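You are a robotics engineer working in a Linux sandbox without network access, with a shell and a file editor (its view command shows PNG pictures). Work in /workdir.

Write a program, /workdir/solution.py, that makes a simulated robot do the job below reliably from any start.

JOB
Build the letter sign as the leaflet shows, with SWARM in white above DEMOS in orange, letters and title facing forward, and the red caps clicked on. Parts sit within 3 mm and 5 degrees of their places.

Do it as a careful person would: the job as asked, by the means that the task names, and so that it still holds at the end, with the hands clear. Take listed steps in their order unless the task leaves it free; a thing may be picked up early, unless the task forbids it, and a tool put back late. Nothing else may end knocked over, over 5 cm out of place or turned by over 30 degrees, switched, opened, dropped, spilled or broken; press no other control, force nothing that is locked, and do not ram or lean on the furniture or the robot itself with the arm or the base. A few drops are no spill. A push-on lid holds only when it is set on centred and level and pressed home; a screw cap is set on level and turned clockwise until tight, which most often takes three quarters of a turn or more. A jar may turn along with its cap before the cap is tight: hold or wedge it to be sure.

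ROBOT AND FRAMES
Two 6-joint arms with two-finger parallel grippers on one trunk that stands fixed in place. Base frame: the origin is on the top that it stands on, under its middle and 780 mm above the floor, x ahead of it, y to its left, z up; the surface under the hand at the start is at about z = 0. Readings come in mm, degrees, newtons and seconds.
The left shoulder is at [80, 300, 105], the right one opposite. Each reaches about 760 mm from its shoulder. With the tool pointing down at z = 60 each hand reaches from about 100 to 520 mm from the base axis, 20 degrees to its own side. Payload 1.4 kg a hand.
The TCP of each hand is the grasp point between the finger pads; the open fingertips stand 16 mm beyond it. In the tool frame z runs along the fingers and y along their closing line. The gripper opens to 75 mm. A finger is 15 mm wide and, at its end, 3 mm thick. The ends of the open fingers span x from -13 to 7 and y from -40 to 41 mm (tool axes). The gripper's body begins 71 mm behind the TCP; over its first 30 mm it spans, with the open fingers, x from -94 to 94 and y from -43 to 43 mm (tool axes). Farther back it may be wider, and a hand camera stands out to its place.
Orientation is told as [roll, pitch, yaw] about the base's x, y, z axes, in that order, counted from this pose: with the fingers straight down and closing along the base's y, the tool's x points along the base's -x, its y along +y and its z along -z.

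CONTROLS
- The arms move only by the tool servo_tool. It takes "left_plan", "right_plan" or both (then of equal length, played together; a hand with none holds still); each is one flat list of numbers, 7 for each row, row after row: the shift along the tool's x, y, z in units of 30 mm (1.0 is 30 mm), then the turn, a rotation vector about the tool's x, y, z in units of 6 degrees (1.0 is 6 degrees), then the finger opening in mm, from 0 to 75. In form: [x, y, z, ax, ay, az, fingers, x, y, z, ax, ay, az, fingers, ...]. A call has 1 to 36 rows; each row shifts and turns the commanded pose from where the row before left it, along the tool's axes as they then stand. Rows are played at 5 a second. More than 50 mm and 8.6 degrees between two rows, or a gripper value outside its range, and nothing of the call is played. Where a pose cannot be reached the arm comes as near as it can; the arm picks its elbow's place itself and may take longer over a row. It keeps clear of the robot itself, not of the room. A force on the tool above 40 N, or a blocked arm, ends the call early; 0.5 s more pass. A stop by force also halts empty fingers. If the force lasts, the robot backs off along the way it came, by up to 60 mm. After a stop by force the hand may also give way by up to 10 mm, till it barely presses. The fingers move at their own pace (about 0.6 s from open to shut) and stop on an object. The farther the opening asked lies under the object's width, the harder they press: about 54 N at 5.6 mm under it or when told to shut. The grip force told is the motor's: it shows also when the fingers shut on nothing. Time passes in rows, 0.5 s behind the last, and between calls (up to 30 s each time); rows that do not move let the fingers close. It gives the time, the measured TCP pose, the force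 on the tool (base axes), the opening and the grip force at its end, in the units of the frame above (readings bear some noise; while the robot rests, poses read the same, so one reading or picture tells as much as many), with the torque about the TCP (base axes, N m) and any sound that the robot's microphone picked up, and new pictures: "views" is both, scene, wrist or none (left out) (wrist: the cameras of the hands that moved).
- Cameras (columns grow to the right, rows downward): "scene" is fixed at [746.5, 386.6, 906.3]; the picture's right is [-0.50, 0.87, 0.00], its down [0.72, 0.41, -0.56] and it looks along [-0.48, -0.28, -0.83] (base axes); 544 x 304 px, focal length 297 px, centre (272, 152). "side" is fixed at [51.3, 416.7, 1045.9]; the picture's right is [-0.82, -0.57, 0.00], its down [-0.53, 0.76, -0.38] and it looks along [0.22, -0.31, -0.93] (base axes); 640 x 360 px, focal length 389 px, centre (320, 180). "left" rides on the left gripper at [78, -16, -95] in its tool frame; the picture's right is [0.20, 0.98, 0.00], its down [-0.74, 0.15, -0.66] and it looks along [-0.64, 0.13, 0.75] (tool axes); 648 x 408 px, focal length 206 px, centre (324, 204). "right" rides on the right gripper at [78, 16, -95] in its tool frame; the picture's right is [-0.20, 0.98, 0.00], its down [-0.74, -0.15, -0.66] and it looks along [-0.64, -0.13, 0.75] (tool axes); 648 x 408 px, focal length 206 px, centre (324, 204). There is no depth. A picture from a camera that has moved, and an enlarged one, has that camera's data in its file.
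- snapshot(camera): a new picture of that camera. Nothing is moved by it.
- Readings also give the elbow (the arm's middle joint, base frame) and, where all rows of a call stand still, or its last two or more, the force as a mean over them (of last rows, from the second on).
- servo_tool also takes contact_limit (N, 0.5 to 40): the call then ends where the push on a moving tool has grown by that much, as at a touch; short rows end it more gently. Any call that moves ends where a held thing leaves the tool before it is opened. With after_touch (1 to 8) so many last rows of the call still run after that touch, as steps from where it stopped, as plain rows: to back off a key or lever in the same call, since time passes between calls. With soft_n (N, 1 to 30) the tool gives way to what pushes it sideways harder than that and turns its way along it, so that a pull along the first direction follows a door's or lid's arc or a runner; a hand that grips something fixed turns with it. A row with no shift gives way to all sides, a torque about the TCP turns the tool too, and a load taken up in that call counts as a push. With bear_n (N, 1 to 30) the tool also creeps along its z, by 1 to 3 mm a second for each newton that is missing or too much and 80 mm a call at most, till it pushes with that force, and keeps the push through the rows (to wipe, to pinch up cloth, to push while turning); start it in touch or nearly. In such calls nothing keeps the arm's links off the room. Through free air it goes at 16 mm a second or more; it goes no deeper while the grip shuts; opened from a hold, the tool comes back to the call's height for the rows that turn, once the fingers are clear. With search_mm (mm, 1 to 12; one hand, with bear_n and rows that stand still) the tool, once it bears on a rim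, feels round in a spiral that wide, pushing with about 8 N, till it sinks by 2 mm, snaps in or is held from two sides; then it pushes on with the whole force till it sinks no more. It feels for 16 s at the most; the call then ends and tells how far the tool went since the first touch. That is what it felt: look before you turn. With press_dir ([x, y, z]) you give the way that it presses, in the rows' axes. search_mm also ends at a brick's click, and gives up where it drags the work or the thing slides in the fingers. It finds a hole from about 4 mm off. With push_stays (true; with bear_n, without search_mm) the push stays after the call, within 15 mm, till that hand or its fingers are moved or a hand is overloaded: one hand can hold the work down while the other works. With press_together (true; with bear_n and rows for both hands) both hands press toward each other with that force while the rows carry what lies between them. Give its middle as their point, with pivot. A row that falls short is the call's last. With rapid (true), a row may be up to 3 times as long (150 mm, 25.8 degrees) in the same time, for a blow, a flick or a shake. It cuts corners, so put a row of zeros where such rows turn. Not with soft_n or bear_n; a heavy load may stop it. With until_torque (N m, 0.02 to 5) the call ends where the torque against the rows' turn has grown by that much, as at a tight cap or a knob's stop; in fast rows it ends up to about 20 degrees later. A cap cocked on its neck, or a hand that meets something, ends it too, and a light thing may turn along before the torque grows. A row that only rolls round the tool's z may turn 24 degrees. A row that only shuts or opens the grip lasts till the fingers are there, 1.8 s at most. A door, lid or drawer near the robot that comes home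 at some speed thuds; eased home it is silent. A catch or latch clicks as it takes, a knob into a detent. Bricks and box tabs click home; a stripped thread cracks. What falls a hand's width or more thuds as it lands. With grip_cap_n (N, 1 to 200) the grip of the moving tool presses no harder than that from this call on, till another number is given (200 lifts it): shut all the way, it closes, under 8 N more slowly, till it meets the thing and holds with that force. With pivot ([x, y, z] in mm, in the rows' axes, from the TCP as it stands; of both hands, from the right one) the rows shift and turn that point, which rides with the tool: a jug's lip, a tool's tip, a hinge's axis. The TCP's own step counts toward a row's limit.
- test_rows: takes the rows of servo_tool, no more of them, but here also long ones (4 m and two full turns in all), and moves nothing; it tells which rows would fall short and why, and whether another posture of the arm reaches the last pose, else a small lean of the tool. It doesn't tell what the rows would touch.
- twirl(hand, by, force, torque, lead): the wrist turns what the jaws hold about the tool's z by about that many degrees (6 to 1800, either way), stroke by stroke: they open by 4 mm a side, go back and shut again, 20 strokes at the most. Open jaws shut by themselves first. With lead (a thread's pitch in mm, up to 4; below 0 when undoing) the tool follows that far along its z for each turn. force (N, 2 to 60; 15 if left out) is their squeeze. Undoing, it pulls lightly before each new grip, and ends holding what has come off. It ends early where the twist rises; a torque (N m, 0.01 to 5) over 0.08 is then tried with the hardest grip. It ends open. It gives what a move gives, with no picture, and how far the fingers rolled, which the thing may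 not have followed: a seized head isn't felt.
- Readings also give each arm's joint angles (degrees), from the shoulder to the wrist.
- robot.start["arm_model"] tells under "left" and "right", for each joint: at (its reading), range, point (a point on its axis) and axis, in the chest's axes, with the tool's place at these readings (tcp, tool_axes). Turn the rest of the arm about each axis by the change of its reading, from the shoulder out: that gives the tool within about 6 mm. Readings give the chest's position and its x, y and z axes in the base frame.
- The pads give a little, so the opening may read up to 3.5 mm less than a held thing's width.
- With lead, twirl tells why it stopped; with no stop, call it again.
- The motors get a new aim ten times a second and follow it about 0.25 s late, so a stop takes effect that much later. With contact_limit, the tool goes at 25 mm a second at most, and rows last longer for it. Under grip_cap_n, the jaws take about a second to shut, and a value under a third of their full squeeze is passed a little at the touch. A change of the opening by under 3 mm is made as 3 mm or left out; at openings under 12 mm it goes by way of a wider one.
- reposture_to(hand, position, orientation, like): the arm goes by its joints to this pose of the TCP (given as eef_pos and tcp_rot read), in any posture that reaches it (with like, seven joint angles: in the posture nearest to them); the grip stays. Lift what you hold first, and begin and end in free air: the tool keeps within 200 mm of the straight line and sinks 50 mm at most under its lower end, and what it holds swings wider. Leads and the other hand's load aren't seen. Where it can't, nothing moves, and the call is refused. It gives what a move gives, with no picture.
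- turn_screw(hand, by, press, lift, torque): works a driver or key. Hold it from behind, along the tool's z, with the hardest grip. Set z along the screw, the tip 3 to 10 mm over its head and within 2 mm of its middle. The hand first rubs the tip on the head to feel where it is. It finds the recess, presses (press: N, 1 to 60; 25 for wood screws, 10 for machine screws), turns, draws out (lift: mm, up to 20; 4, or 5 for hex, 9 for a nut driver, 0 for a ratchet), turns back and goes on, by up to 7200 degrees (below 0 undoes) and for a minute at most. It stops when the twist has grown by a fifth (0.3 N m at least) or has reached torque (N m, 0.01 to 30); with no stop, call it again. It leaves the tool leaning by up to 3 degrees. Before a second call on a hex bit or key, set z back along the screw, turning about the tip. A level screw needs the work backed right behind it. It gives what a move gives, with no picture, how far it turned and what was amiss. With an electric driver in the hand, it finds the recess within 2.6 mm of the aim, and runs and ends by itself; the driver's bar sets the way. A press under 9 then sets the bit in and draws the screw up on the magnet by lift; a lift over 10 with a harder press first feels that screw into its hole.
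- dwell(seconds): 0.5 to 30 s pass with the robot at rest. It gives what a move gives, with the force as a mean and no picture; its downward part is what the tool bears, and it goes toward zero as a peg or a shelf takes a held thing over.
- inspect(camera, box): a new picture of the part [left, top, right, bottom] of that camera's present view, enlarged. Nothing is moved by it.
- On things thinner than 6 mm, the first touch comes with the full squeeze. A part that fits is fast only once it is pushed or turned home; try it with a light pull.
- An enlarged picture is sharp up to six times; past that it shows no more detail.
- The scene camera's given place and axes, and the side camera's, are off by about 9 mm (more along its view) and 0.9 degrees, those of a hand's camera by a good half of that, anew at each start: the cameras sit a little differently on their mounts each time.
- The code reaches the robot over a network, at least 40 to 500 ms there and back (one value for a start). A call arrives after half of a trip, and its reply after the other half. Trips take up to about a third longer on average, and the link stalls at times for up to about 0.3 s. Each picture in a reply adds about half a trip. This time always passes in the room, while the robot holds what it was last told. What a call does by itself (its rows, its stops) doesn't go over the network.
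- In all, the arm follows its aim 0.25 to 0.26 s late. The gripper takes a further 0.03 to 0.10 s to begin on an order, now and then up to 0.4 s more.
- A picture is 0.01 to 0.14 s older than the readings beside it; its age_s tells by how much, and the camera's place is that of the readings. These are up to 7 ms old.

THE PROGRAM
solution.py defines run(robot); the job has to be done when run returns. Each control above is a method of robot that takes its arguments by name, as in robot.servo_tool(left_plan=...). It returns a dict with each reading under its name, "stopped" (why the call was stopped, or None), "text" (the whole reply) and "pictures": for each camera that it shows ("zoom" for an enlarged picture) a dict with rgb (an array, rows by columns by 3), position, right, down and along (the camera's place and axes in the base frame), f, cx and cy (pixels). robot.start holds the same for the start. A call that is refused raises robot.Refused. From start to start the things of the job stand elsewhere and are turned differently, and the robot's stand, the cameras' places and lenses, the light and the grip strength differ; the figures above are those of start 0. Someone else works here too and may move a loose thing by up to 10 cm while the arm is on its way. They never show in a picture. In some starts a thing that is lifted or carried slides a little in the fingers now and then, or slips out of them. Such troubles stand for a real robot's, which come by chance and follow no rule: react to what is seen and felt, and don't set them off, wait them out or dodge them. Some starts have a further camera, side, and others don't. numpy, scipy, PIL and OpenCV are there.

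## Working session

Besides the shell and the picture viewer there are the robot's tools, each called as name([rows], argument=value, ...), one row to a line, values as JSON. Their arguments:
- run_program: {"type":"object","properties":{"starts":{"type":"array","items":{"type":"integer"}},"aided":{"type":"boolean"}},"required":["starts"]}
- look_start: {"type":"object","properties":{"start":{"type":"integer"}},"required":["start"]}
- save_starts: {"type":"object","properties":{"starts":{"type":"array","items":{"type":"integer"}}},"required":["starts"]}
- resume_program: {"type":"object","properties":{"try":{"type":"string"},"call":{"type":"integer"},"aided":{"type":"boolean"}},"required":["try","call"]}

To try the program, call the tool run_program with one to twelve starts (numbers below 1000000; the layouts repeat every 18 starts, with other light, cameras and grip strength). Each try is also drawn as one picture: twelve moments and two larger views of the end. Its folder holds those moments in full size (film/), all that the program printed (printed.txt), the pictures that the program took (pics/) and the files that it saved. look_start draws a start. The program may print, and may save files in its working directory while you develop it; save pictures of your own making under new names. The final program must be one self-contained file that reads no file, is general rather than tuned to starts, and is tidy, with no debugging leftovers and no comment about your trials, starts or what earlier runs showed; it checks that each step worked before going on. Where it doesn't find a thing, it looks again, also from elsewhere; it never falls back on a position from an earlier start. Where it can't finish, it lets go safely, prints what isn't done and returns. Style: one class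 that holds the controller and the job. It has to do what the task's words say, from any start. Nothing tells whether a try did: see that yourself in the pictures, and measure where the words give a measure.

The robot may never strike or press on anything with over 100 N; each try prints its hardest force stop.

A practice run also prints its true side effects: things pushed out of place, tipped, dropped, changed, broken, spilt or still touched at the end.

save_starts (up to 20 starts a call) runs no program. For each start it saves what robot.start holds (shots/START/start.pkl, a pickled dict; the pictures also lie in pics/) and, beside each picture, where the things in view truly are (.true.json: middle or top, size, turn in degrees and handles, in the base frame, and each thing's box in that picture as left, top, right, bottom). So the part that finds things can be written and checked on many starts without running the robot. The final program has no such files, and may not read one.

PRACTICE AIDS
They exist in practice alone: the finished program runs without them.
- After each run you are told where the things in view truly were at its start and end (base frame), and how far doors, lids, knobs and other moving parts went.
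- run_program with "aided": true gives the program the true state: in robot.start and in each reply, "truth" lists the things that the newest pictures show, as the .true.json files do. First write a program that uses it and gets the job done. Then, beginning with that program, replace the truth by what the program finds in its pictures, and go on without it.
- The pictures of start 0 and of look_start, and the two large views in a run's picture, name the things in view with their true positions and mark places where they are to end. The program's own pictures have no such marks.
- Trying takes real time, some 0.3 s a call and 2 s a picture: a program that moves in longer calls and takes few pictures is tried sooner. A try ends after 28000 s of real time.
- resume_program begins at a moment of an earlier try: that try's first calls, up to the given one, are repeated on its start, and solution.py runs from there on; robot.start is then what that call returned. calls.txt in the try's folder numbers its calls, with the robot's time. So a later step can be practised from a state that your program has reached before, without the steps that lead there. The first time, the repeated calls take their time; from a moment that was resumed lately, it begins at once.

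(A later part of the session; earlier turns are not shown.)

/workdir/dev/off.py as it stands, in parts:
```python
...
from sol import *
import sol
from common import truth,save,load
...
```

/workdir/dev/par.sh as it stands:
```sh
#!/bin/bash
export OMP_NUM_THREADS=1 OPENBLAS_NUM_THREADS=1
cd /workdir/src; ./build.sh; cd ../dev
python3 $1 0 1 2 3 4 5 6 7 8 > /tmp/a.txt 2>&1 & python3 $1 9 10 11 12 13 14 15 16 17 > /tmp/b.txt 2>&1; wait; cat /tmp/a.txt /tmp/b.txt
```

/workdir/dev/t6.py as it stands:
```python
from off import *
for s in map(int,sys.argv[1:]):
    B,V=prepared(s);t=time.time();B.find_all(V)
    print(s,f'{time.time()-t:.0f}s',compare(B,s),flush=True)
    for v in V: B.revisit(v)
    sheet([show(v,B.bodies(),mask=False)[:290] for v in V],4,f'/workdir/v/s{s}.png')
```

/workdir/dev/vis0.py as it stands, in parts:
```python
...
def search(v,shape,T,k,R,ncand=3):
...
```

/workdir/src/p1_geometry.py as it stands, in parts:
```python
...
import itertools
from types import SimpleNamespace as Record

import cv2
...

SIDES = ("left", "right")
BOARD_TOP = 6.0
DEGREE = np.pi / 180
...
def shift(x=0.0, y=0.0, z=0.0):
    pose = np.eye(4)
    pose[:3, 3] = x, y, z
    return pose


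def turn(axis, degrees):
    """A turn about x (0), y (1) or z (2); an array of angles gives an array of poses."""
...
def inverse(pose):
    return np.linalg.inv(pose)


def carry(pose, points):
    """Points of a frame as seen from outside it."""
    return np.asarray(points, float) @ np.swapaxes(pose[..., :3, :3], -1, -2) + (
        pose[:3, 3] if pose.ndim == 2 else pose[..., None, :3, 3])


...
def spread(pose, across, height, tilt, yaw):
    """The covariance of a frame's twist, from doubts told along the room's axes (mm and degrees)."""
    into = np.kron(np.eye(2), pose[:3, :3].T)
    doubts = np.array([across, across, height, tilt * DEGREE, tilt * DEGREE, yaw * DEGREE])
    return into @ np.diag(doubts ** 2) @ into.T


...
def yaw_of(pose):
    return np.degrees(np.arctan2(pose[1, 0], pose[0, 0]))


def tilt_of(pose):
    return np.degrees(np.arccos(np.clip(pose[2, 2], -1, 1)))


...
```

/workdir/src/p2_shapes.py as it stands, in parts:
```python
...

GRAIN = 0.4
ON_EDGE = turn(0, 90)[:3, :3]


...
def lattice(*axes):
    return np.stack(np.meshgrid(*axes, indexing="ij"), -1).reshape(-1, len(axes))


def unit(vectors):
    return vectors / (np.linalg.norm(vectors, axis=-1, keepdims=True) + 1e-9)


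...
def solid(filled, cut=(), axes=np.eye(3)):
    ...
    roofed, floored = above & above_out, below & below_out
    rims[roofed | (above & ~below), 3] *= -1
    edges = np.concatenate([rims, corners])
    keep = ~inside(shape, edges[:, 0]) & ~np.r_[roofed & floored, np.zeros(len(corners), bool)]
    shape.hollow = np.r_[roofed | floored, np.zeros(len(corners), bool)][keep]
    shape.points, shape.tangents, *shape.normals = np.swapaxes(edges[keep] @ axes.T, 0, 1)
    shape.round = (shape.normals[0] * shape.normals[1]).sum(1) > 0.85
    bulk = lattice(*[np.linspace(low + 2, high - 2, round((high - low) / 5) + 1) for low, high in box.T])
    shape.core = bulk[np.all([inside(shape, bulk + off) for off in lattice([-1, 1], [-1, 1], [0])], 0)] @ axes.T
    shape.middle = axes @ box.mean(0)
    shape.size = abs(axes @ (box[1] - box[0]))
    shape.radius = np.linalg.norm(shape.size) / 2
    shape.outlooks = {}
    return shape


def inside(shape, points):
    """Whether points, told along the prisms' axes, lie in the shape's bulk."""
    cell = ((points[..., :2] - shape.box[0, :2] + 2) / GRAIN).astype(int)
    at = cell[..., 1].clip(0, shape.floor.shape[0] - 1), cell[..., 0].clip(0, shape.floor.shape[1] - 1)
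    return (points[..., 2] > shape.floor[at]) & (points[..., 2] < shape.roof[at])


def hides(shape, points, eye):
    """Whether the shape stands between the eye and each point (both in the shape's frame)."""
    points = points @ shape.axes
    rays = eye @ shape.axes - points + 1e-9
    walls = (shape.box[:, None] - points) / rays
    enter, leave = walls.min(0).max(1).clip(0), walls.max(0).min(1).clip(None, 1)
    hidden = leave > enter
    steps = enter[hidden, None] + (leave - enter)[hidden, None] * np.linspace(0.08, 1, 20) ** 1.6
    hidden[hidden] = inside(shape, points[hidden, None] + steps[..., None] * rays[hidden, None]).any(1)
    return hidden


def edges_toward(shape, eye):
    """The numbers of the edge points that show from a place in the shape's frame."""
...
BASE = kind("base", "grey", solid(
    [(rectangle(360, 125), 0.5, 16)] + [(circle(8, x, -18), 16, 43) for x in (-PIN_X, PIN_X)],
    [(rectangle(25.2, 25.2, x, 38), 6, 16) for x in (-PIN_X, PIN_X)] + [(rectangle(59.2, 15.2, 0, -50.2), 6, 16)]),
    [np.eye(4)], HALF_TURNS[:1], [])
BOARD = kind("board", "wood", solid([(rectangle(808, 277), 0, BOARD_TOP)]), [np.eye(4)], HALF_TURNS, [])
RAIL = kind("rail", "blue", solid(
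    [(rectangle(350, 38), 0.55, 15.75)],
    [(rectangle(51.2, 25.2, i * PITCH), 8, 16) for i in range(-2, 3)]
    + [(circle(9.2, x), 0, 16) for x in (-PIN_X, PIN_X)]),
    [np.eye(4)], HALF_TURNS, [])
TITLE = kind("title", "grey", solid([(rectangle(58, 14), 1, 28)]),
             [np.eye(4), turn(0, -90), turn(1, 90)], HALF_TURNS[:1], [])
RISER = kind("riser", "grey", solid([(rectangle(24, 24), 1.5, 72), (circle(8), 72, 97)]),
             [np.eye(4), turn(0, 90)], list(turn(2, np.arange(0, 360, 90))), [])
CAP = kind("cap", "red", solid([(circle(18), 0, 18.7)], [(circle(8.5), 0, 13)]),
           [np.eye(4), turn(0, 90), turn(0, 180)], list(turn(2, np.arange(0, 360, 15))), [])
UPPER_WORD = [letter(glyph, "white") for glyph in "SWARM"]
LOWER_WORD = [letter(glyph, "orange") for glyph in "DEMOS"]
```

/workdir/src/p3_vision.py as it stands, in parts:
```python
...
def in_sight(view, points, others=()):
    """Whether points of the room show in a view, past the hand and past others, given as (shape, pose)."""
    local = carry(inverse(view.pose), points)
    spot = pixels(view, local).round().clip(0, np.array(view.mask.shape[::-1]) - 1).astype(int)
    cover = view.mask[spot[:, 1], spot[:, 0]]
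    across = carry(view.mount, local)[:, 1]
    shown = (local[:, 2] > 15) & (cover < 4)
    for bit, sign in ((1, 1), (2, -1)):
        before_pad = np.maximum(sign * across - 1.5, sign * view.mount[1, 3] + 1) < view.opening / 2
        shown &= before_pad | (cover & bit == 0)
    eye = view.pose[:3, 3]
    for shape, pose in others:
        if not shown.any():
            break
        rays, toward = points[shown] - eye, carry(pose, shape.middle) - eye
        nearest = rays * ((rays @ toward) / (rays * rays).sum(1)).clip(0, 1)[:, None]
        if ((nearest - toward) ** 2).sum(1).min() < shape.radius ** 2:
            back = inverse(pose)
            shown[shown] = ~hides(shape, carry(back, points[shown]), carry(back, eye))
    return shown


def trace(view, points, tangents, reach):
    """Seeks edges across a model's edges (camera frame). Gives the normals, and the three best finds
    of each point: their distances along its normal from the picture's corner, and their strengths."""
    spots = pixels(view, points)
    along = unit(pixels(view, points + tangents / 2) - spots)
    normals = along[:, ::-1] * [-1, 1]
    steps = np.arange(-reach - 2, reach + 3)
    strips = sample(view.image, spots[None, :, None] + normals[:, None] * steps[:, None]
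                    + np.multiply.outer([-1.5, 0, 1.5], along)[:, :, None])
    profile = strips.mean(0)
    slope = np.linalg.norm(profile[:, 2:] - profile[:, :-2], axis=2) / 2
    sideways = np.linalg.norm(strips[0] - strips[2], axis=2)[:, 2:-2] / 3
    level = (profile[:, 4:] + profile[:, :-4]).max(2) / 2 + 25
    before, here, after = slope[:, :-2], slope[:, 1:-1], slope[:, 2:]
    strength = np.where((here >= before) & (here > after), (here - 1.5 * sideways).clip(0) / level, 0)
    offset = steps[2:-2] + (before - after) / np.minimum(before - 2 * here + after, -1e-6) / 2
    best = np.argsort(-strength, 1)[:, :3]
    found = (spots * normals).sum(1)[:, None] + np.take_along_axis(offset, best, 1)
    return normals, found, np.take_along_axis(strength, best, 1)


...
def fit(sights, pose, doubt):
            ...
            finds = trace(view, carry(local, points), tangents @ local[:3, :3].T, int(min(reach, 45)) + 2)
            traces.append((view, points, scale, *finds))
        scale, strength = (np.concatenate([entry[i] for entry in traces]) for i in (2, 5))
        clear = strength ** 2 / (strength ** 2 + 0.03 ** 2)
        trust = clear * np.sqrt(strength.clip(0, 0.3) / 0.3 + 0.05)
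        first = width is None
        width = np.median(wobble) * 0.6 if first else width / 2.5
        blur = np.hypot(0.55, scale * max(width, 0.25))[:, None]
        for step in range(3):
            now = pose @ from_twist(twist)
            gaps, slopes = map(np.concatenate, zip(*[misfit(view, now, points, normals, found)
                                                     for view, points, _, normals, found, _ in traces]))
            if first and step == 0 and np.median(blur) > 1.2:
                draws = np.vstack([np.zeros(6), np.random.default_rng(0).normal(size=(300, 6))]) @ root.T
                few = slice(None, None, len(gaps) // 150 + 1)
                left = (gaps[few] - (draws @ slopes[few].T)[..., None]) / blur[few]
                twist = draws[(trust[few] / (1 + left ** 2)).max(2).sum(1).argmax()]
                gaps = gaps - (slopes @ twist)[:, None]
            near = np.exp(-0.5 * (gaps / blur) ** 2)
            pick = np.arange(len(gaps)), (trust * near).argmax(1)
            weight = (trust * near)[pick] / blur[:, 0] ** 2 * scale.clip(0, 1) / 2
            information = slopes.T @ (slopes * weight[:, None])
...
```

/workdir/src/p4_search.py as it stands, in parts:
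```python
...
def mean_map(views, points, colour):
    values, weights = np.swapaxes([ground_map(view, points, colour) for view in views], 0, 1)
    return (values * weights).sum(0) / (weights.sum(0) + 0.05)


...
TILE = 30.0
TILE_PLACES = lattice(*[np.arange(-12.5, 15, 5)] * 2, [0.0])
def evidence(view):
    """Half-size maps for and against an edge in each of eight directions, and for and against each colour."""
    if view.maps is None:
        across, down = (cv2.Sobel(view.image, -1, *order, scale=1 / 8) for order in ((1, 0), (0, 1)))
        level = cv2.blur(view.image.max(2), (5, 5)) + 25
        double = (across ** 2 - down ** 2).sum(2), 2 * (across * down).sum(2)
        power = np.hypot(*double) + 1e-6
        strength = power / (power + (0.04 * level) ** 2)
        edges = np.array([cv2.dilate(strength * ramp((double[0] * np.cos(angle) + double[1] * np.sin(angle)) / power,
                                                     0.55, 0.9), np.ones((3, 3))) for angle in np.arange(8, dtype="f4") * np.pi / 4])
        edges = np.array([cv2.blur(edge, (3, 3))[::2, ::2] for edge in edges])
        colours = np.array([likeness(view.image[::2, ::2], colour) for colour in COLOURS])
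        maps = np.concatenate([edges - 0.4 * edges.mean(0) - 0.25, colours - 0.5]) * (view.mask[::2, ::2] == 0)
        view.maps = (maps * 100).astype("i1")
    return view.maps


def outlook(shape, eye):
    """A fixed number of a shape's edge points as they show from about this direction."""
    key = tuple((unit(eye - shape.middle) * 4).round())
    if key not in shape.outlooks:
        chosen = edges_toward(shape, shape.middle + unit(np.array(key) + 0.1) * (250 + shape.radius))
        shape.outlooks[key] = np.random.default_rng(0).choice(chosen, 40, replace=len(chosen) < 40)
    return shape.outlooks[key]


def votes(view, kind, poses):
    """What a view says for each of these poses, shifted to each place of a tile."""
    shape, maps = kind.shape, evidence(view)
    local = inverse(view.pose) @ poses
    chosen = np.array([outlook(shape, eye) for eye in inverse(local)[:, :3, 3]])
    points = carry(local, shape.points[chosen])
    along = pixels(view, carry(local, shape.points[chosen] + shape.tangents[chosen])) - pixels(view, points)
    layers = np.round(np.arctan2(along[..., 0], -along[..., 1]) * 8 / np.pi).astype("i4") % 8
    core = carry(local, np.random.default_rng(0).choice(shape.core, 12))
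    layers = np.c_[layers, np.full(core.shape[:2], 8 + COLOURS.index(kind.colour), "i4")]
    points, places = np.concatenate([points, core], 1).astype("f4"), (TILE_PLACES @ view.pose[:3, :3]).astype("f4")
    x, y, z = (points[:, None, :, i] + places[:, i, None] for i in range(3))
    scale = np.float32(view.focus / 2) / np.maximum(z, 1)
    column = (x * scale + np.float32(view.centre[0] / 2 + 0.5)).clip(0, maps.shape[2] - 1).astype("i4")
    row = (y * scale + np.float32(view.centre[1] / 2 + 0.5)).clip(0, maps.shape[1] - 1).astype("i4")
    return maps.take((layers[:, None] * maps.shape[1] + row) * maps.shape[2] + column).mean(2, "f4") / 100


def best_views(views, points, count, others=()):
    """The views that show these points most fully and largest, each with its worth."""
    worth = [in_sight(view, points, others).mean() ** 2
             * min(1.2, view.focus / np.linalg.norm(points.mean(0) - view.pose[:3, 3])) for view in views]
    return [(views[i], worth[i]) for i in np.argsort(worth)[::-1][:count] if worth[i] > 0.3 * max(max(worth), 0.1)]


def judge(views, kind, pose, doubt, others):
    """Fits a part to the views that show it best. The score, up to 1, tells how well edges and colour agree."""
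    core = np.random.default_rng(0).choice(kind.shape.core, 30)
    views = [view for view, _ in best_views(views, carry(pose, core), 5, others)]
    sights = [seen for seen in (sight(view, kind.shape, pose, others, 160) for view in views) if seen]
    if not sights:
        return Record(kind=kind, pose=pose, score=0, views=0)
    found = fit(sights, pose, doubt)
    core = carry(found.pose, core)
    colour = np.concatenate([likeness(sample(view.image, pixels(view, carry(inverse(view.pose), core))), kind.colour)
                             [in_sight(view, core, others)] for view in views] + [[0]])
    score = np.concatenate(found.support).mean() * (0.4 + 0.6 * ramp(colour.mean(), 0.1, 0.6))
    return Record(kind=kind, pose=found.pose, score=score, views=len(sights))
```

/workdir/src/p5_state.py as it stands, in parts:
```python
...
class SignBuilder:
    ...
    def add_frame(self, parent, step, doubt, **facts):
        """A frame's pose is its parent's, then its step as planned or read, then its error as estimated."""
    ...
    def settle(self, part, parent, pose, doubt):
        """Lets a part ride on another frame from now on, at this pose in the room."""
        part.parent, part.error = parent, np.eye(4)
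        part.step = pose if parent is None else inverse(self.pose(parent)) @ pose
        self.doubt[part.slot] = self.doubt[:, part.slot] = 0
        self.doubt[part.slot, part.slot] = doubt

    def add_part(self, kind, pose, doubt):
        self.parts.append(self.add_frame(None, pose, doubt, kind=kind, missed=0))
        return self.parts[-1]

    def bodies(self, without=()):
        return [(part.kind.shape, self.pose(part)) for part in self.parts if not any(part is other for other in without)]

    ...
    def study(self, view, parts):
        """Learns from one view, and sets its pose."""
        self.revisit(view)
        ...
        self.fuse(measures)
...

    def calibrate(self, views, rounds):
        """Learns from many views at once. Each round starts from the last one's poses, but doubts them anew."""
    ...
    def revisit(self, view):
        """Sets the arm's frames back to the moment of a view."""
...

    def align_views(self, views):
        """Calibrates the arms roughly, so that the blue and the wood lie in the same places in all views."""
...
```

```bash
cd /workdir/src; python3 - <<'EOF'
p='p2_shapes.py';s=open(p).read()
s=s.replace("shape.outlooks = {}","shape.outlooks = np.full((9 ** 3, 40), -1)")
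open(p,'w').write(s)
p='p3_vision.py';s=open(p).read()
a=s.index("    eye = view.pose[:3, 3]\n    for shape");b=s.index("def trace")
s=s[:a]+'''    if others and shown.any():
        eye, middle = view.pose[:3, 3], points[shown].mean(0)
        toward = np.array([pose[:3, :3] @ shape.middle + pose[:3, 3] for shape, pose in others]) - eye
        ray = middle - eye
        apart = np.linalg.norm(toward - (toward @ ray / (ray @ ray)).clip(0, 1)[:, None] * ray, axis=1)
        apart -= np.linalg.norm(points[shown] - middle, axis=1).max()
        for (shape, pose), distance in zip(others, apart):
            if distance < shape.radius:
                back = inverse(pose)
                shown[shown] = ~hides(shape, carry(back, points[shown]), carry(back, eye))
    return shown


'''+s[b:]
s=s.replace("for step in range(3):","for step in range(2):")
open(p,'w').write(s)
p='p2_shapes.py';s=open(p).read()
s=s.replace('''    hidden = leave > enter
''','''    hidden = leave > enter
    if not hidden.any():
        return hidden
''')
open(p,'w').write(s)
p='p4_search.py';s=open(p).read()
a=s.index("def outlook(");b=s.index("def votes")
s=s[:a]+'''def outlooks(shape, eyes):
    """For each eye, a fixed number of the shape's edge points that show from about its direction."""
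    cells = (unit(eyes - shape.middle) * 4).round()
    keys = ((cells + 4) @ [81, 9, 1]).astype(int)
    for i in np.flatnonzero(shape.outlooks[keys, 0] < 0):
        if shape.outlooks[keys[i], 0] < 0:
            chosen = edges_toward(shape, shape.middle + unit(cells[i] + 0.1) * (250 + shape.radius))
            shape.outlooks[keys[i]] = CHANCE.choice(chosen, 40, replace=len(chosen) < 40)
    return shape.outlooks[keys]


'''+s[b:]
s=s.replace("np.array([outlook(shape, eye) for eye in inverse(local)[:, :3, 3]])","outlooks(shape, inverse(local)[:, :3, 3])")
s=s.replace("np.random.default_rng(0).choice(shape.core, 12)","shape.core[:12]").replace("np.random.default_rng(0).choice(kind.shape.core, 30)","kind.shape.core[:30]")
s=s.replace("np.ones((3, 3))) for angle","np.ones((5, 5))) for angle")
open(p,'w').write(s)
p='p2_shapes.py';s=open(p).read()
s=s.replace("shape.core = bulk[np.all([inside(shape, bulk + off) for off in lattice([-1, 1], [-1, 1], [0])], 0)] @ axes.T",
"deep = np.all([inside(shape, bulk + off) for off in lattice([-1, 1], [-1, 1], [0])], 0)\n    shape.core = CHANCE.permutation(bulk[deep]) @ axes.T")
s=s.replace("GRAIN = 0.4\n","GRAIN = 0.4\nCHANCE = np.random.default_rng(0)\n")
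open(p,'w').write(s)
p='p3_vision.py';s=open(p).read()
s=s.replace("np.random.default_rng(0).normal","CHANCE.normal")
open(p,'w').write(s)
EOF
cat > p6_find.py <<'EOF'
    # ------------------------------------------------------------ finding the parts

    def ground(self, places):
        """The height of the board or the table at these places."""
        if self.board is None:
            return np.full(np.shape(places)[:-1], BOARD_TOP)
        local = carry(inverse(self.pose(self.board)), np.asarray(places)[..., :2] @ np.eye(2, 3))
        return BOARD_TOP * (abs(local[..., :2]) < BOARD.shape.size[:2] / 2).all(-1)

    def on_edge(self, kind, pose):
        """Whether a part lies partly on the board and partly beside it."""
        corners = carry(pose, kind.shape.middle + lattice(*[[-1, 1]] * 3) * (kind.shape.size / 2 + 3))
        return kind not in (RAIL, BOARD) and np.ptp(self.ground(corners)) > 0

    def resting_doubt(self, kind, pose, across):
        reach = kind.shape.radius
        height, tilt = (3, 250 / reach) if self.on_edge(kind, pose) else (0.7, 40 / reach)
        return spread(pose, across, height, tilt, across * 60 / max(reach, 25))

    def lay_down(self, part, pose, across):
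        """Takes a part as lying loose here: exactly flat if it nearly is, away from the board's edge."""
        kind, doubt = part.kind, self.resting_doubt(part.kind, pose, across)
        middle = carry(pose, kind.shape.middle)
        for rest in kind.rests[:3]:
            level = pose @ inverse(rest)
            if tilt_of(level) < 3 and not self.on_edge(kind, pose):
                pose = shift(*middle[:2], 0 if kind is BOARD else self.ground(middle)) @ turn(2, yaw_of(level)) @ rest
                doubt = spread(pose, across, 0.1, 4 / kind.shape.radius, across * 60 / max(kind.shape.radius, 25))
                break
        self.settle(part, None, pose, doubt)

    def crowded(self, points, margin=0):
        """Which points lie in a known part's box."""
        return np.any([(abs(carry(inverse(pose), points) - shape.middle) < shape.size / 2 + margin).all(-1)
                       for shape, pose in self.bodies([self.board])] + [np.zeros(points.shape[:-1], bool)], 0)

    def candidates(self, kind, tiles, rests, count):
        """The likeliest poses of a kind of part, from a coarse search. tiles: (place, its views)."""
        step = min(15, np.degrees(6 / np.linalg.norm(kind.shape.size[:2] / 2)))
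        poses = np.concatenate([turn(2, np.arange(0, 360 / (1 if i else len(kind.alike)), step)) @ rest
                                for i, rest in enumerate(kind.rests[:rests])])
        found, kept = [], []
        for place, views in tiles:
            there = shift(*place, 0 if kind is BOARD else self.ground(place)) @ poses
            scores = sum(worth * votes(view, kind, there) for view, worth in views)
            scores /= sum(worth for _, worth in views) + 0.3
            found += [(scores[i].max(), shift(*TILE_PLACES[scores[i].argmax()]) @ there[i])
                      for i in np.argsort(-scores.max(1))[:3]]
        for _, pose in sorted(found, key=lambda entry: -entry[0]):
            marks = carry(pose @ np.array(kind.alike), kind.shape.middle + np.diag(kind.shape.size) / 2)
            if (all(abs(marks - other).max((1, 2)).min() > 12 for other, _ in kept)
                    and self.crowded(carry(pose, kind.shape.core[:50])).mean() < 0.15):
                kept.append((marks[0], pose))
            if len(kept) == count:
                break
        return [pose for _, pose in kept]

    def seek(self, views, wanted, places, rests, least):
        """Finds what it can of the wanted parts, which are of one colour, in the tiles at these places."""
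        big, others, tiles = wanted[0].shape.radius > 100, self.bodies([self.board]), []
        probes = places[:, None] @ np.eye(2, 3) + lattice([-10, 0, 10], [-10, 0, 10], [12, 20, 36])
        coloured = mean_map(views, probes, wanted[0].colour) * ~self.crowded(probes, 3)
        for place in places[(coloured.max(1) > 0.5) | (wanted[0] is BOARD)]:
            tiles.append((place, best_views(views, np.r_[place, 25] + lattice(*[[-20, 20]] * 3), 7 if big else 4)))
        tiles = [tile for tile in tiles if tile[1]]
        finds = [judge(views, kind, pose, self.resting_doubt(kind, pose, 3), others)
                 for kind in {kind.name: kind for kind in wanted}.values()
                 for pose in self.candidates(kind, tiles, rests, 3 + 2 * wanted.count(kind) + 2 * rests)]
        self.finds = finds
        wanted = list(wanted)
        for find in sorted(finds, key=lambda find: -find.score):
            free = find.kind is BOARD or self.crowded(carry(find.pose, find.kind.shape.core[:50])).mean() < 0.1
            if find.score > least and find.kind in wanted and free:
                wanted.remove(find.kind)
                self.parts.append(self.add_frame(None, find.pose, 0, kind=find.kind, score=find.score))
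                self.lay_down(self.parts[-1], find.pose, 2)

    def missing(self, colour):
        wanted = [kind for kind in KIT if kind.colour == colour]
        for part in self.parts:
            if part.kind in wanted:
                wanted.remove(part.kind)
        return wanted

    def find_all(self, views, small=True):
        self.align_views(views)
        places = lattice(np.arange(120, 510, TILE), np.arange(-450, 660, TILE))
        self.seek(views, [RAIL] * 2, places, 1, 0.2)
        doubt = self.doubt.copy()
        self.calibrate(views, 1)
        self.doubt = doubt
        for view in views:
            self.revisit(view)
        middle = np.mean([self.pose(rail)[:2, 3] for rail in self.parts], 0)
        self.seek(views, [BOARD], places[(abs(places - middle + [85, 0]) < [50, 80]).all(1)], 1, 0.1)
        self.board = self.parts[-1]
        self.seek(views, [BASE], places[(abs(places - middle + [140, 0]) < [150, 170]).all(1)], 1, 0.1)
        self.calibrate(views, 2)
        for view in views:
            view.found = self.study(view, self.parts)
        if not small: return
        local = carry(inverse(self.pose(self.board)), places @ np.eye(2, 3))
        places = places[(abs(local[:, 0]) < 490) & (places[:, 0] < self.pose(self.board)[0, 3] + 150)]
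        for rests, least, where in ((1, 0.5, places[self.ground(places) > 0]), (3, 0.4, places)):
            for colour in ("orange", "red", "white", "grey"):
                if self.missing(colour):
                    self.seek(views, self.missing(colour), where, rests, least)
            self.calibrate(views, 1)
            for view in views:
                view.found = self.study(view, [p for p in self.parts if p.kind.shape.radius > 100])

EOF
python3 - <<'EOF'
p='p2_shapes.py';s=open(p).read()
s=s.rstrip('\n')+'\nKIT = [BASE, TITLE, RISER, RISER, RAIL, RAIL, *[CAP] * 4, *UPPER_WORD, *LOWER_WORD]\n\n'
open(p,'w').write(s)
p='p5_state.py';s=open(p).read()
a=s.index("    def add_part");b=s.index("    def bodies")
s=s[:a]+s[b:]
open(p,'w').write(s)
p='p1_geometry.py';s=open(p).read()
s=s.replace("from types import SimpleNamespace as Record\n","from types import SimpleNamespace\n")
s=s.replace('SIDES = ("left", "right")\n','# Records are equal only to themselves, so they can be looked up in lists.\nRecord = type("Record", (SimpleNamespace,), {"__eq__": object.__eq__, "__ne__": object.__ne__, "__hash__": object.__hash__})\nSIDES = ("left", "right")\n')
open(p,'w').write(s)
EOF
sed -i 's/if not any(part is other for other in without)\]/if part not in without]/' p5_state.py; cd ../dev; sed -i 's/^import sol$/import sol\ncv2.setNumThreads(1)/' off.py; ./par.sh t6.py
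```

```text
0 38s err 0.7 max 1.2 low 0.40 caps 0.63 0.61 0.52 0.51 title d0.9 yaw-180 tilt0/0(0.50); MISS S@[168. -85.]; MISS E@[ 214. -208.]
1 37s err 0.8 max 1.4 low 0.36 caps 0.51 0.50 0.49 0.49 MISS title@[208. -53.]; MISS S@[291. -97.]; MISS W@[317. 512.]; MISS M@[396. 503.]; MISS O@[ 373. -139.]; MISS S@[382. 427.]
2 34s err 0.7 max 2.1 low 0.38 caps 0.63 0.57 0.55 MISS R@[225. 315.]; MISS M@[382. 412.]; MISS D@[328. 315.]; MISS M@[231. 378.]; MISS S@[421. 332.]
3 33s err 0.9 max 1.5 low 0.40 caps 0.65 0.62 0.53 0.52 MISS S@[ 254. -193.]; MISS O@[ 401. -245.]; S->O(0.40)
4 30s err 0.7 max 1.1 low 0.38 caps 0.64 0.62 0.59 0.42/180 title d1.1 yaw180 tilt0/0(0.63)
5 24s err 0.6 max 1.1 low 0.42 caps 0.71 0.70 0.65 title d0.5 yaw180 tilt1/0(0.58)
6 32s err 0.4 max 0.9 low 0.39 caps 0.73 0.72 0.67 0.41/178 title d0.8 yaw-180 tilt1/0(0.63); MISS S@[ 312. -263.]; E d1.8 yaw-179 tilt12/12(0.42)
7 29s err 0.8 max 1.3 low 0.43 caps 0.73 0.68 0.56 0.55 MISS S@[ 367. -159.]; MISS S@[382. 327.]
8 25s err 0.8 max 1.5 low 0.40 caps 0.69 0.63 0.60 title d0.9 yaw-180 tilt0/0(0.61)
9 33s err 1.0 max 2.1 low 0.36 caps 0.68 0.68 0.59 title d1.4 yaw180 tilt0/0(0.58); MISS S@[ 262. -247.]
10 32s err 0.6 max 0.8 low 0.41 caps 0.60 0.57 0.50 0.53 title d0.5 yaw-180 tilt0/0(0.69); MISS S@[ 330. -246.]; MISS M@[382. 312.]; MISS E@[ 201. -341.]; MISS M@[298. 311.]; MISS S@[406. 247.]; FALSE M@[ 352. -413.   31.](0.58)
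11 37s err 0.7 max 1.6 low 0.41 caps 0.67 0.59 0.56 MISS title@[ 142. -260.]; MISS riser@[ 407. -293.]; MISS S@[ 280. -241.]; MISS A@[ 332. -218.]; MISS O@[ 342. -299.]
12 31s err 0.3 max 0.9 low 0.39 caps 0.59 0.57 0.43 MISS W@[317. 312.]; MISS R@[167. 302.]; MISS M@[387. 238.]; MISS M@[252. 312.]; MISS S@[277. 210.]
13 30s err 0.6 max 1.2 low 0.41 caps 0.63 0.62 0.60 title d0.7 yaw-180 tilt0/0(0.57); MISS M@[292. 306.]; MISS S@[380. 245.]
14 27s err 0.6 max 1.3 low 0.40 caps 0.63 0.60 0.52 0.52 title d0.8 yaw-180 tilt0/0(0.62); MISS R@[254. 347.]; MISS M@[376. 389.]
15 30s err 0.6 max 0.9 low 0.37 caps 0.59 0.56 0.56 0.54 title d0.8 yaw-180 tilt1/0(0.64); MISS S@[ 320. -282.]; MISS O@[ 317. -348.]; MISS S@[382. 227.]
16 26s err 0.5 max 0.9 low 0.43 caps 0.63 0.62 0.61 0.57 
17 36s err 0.9 max 1.3 low 0.40 caps 0.51 0.47 0.47 title d1.3 yaw180 tilt1/0(0.51); MISS rail@[463.  32.]; MISS S@[ 338. -216.]; MISS A@[ 433. -177.]; MISS S@[382. 277.]; FALSE rail@[463.  90.  14.](0.34)
```

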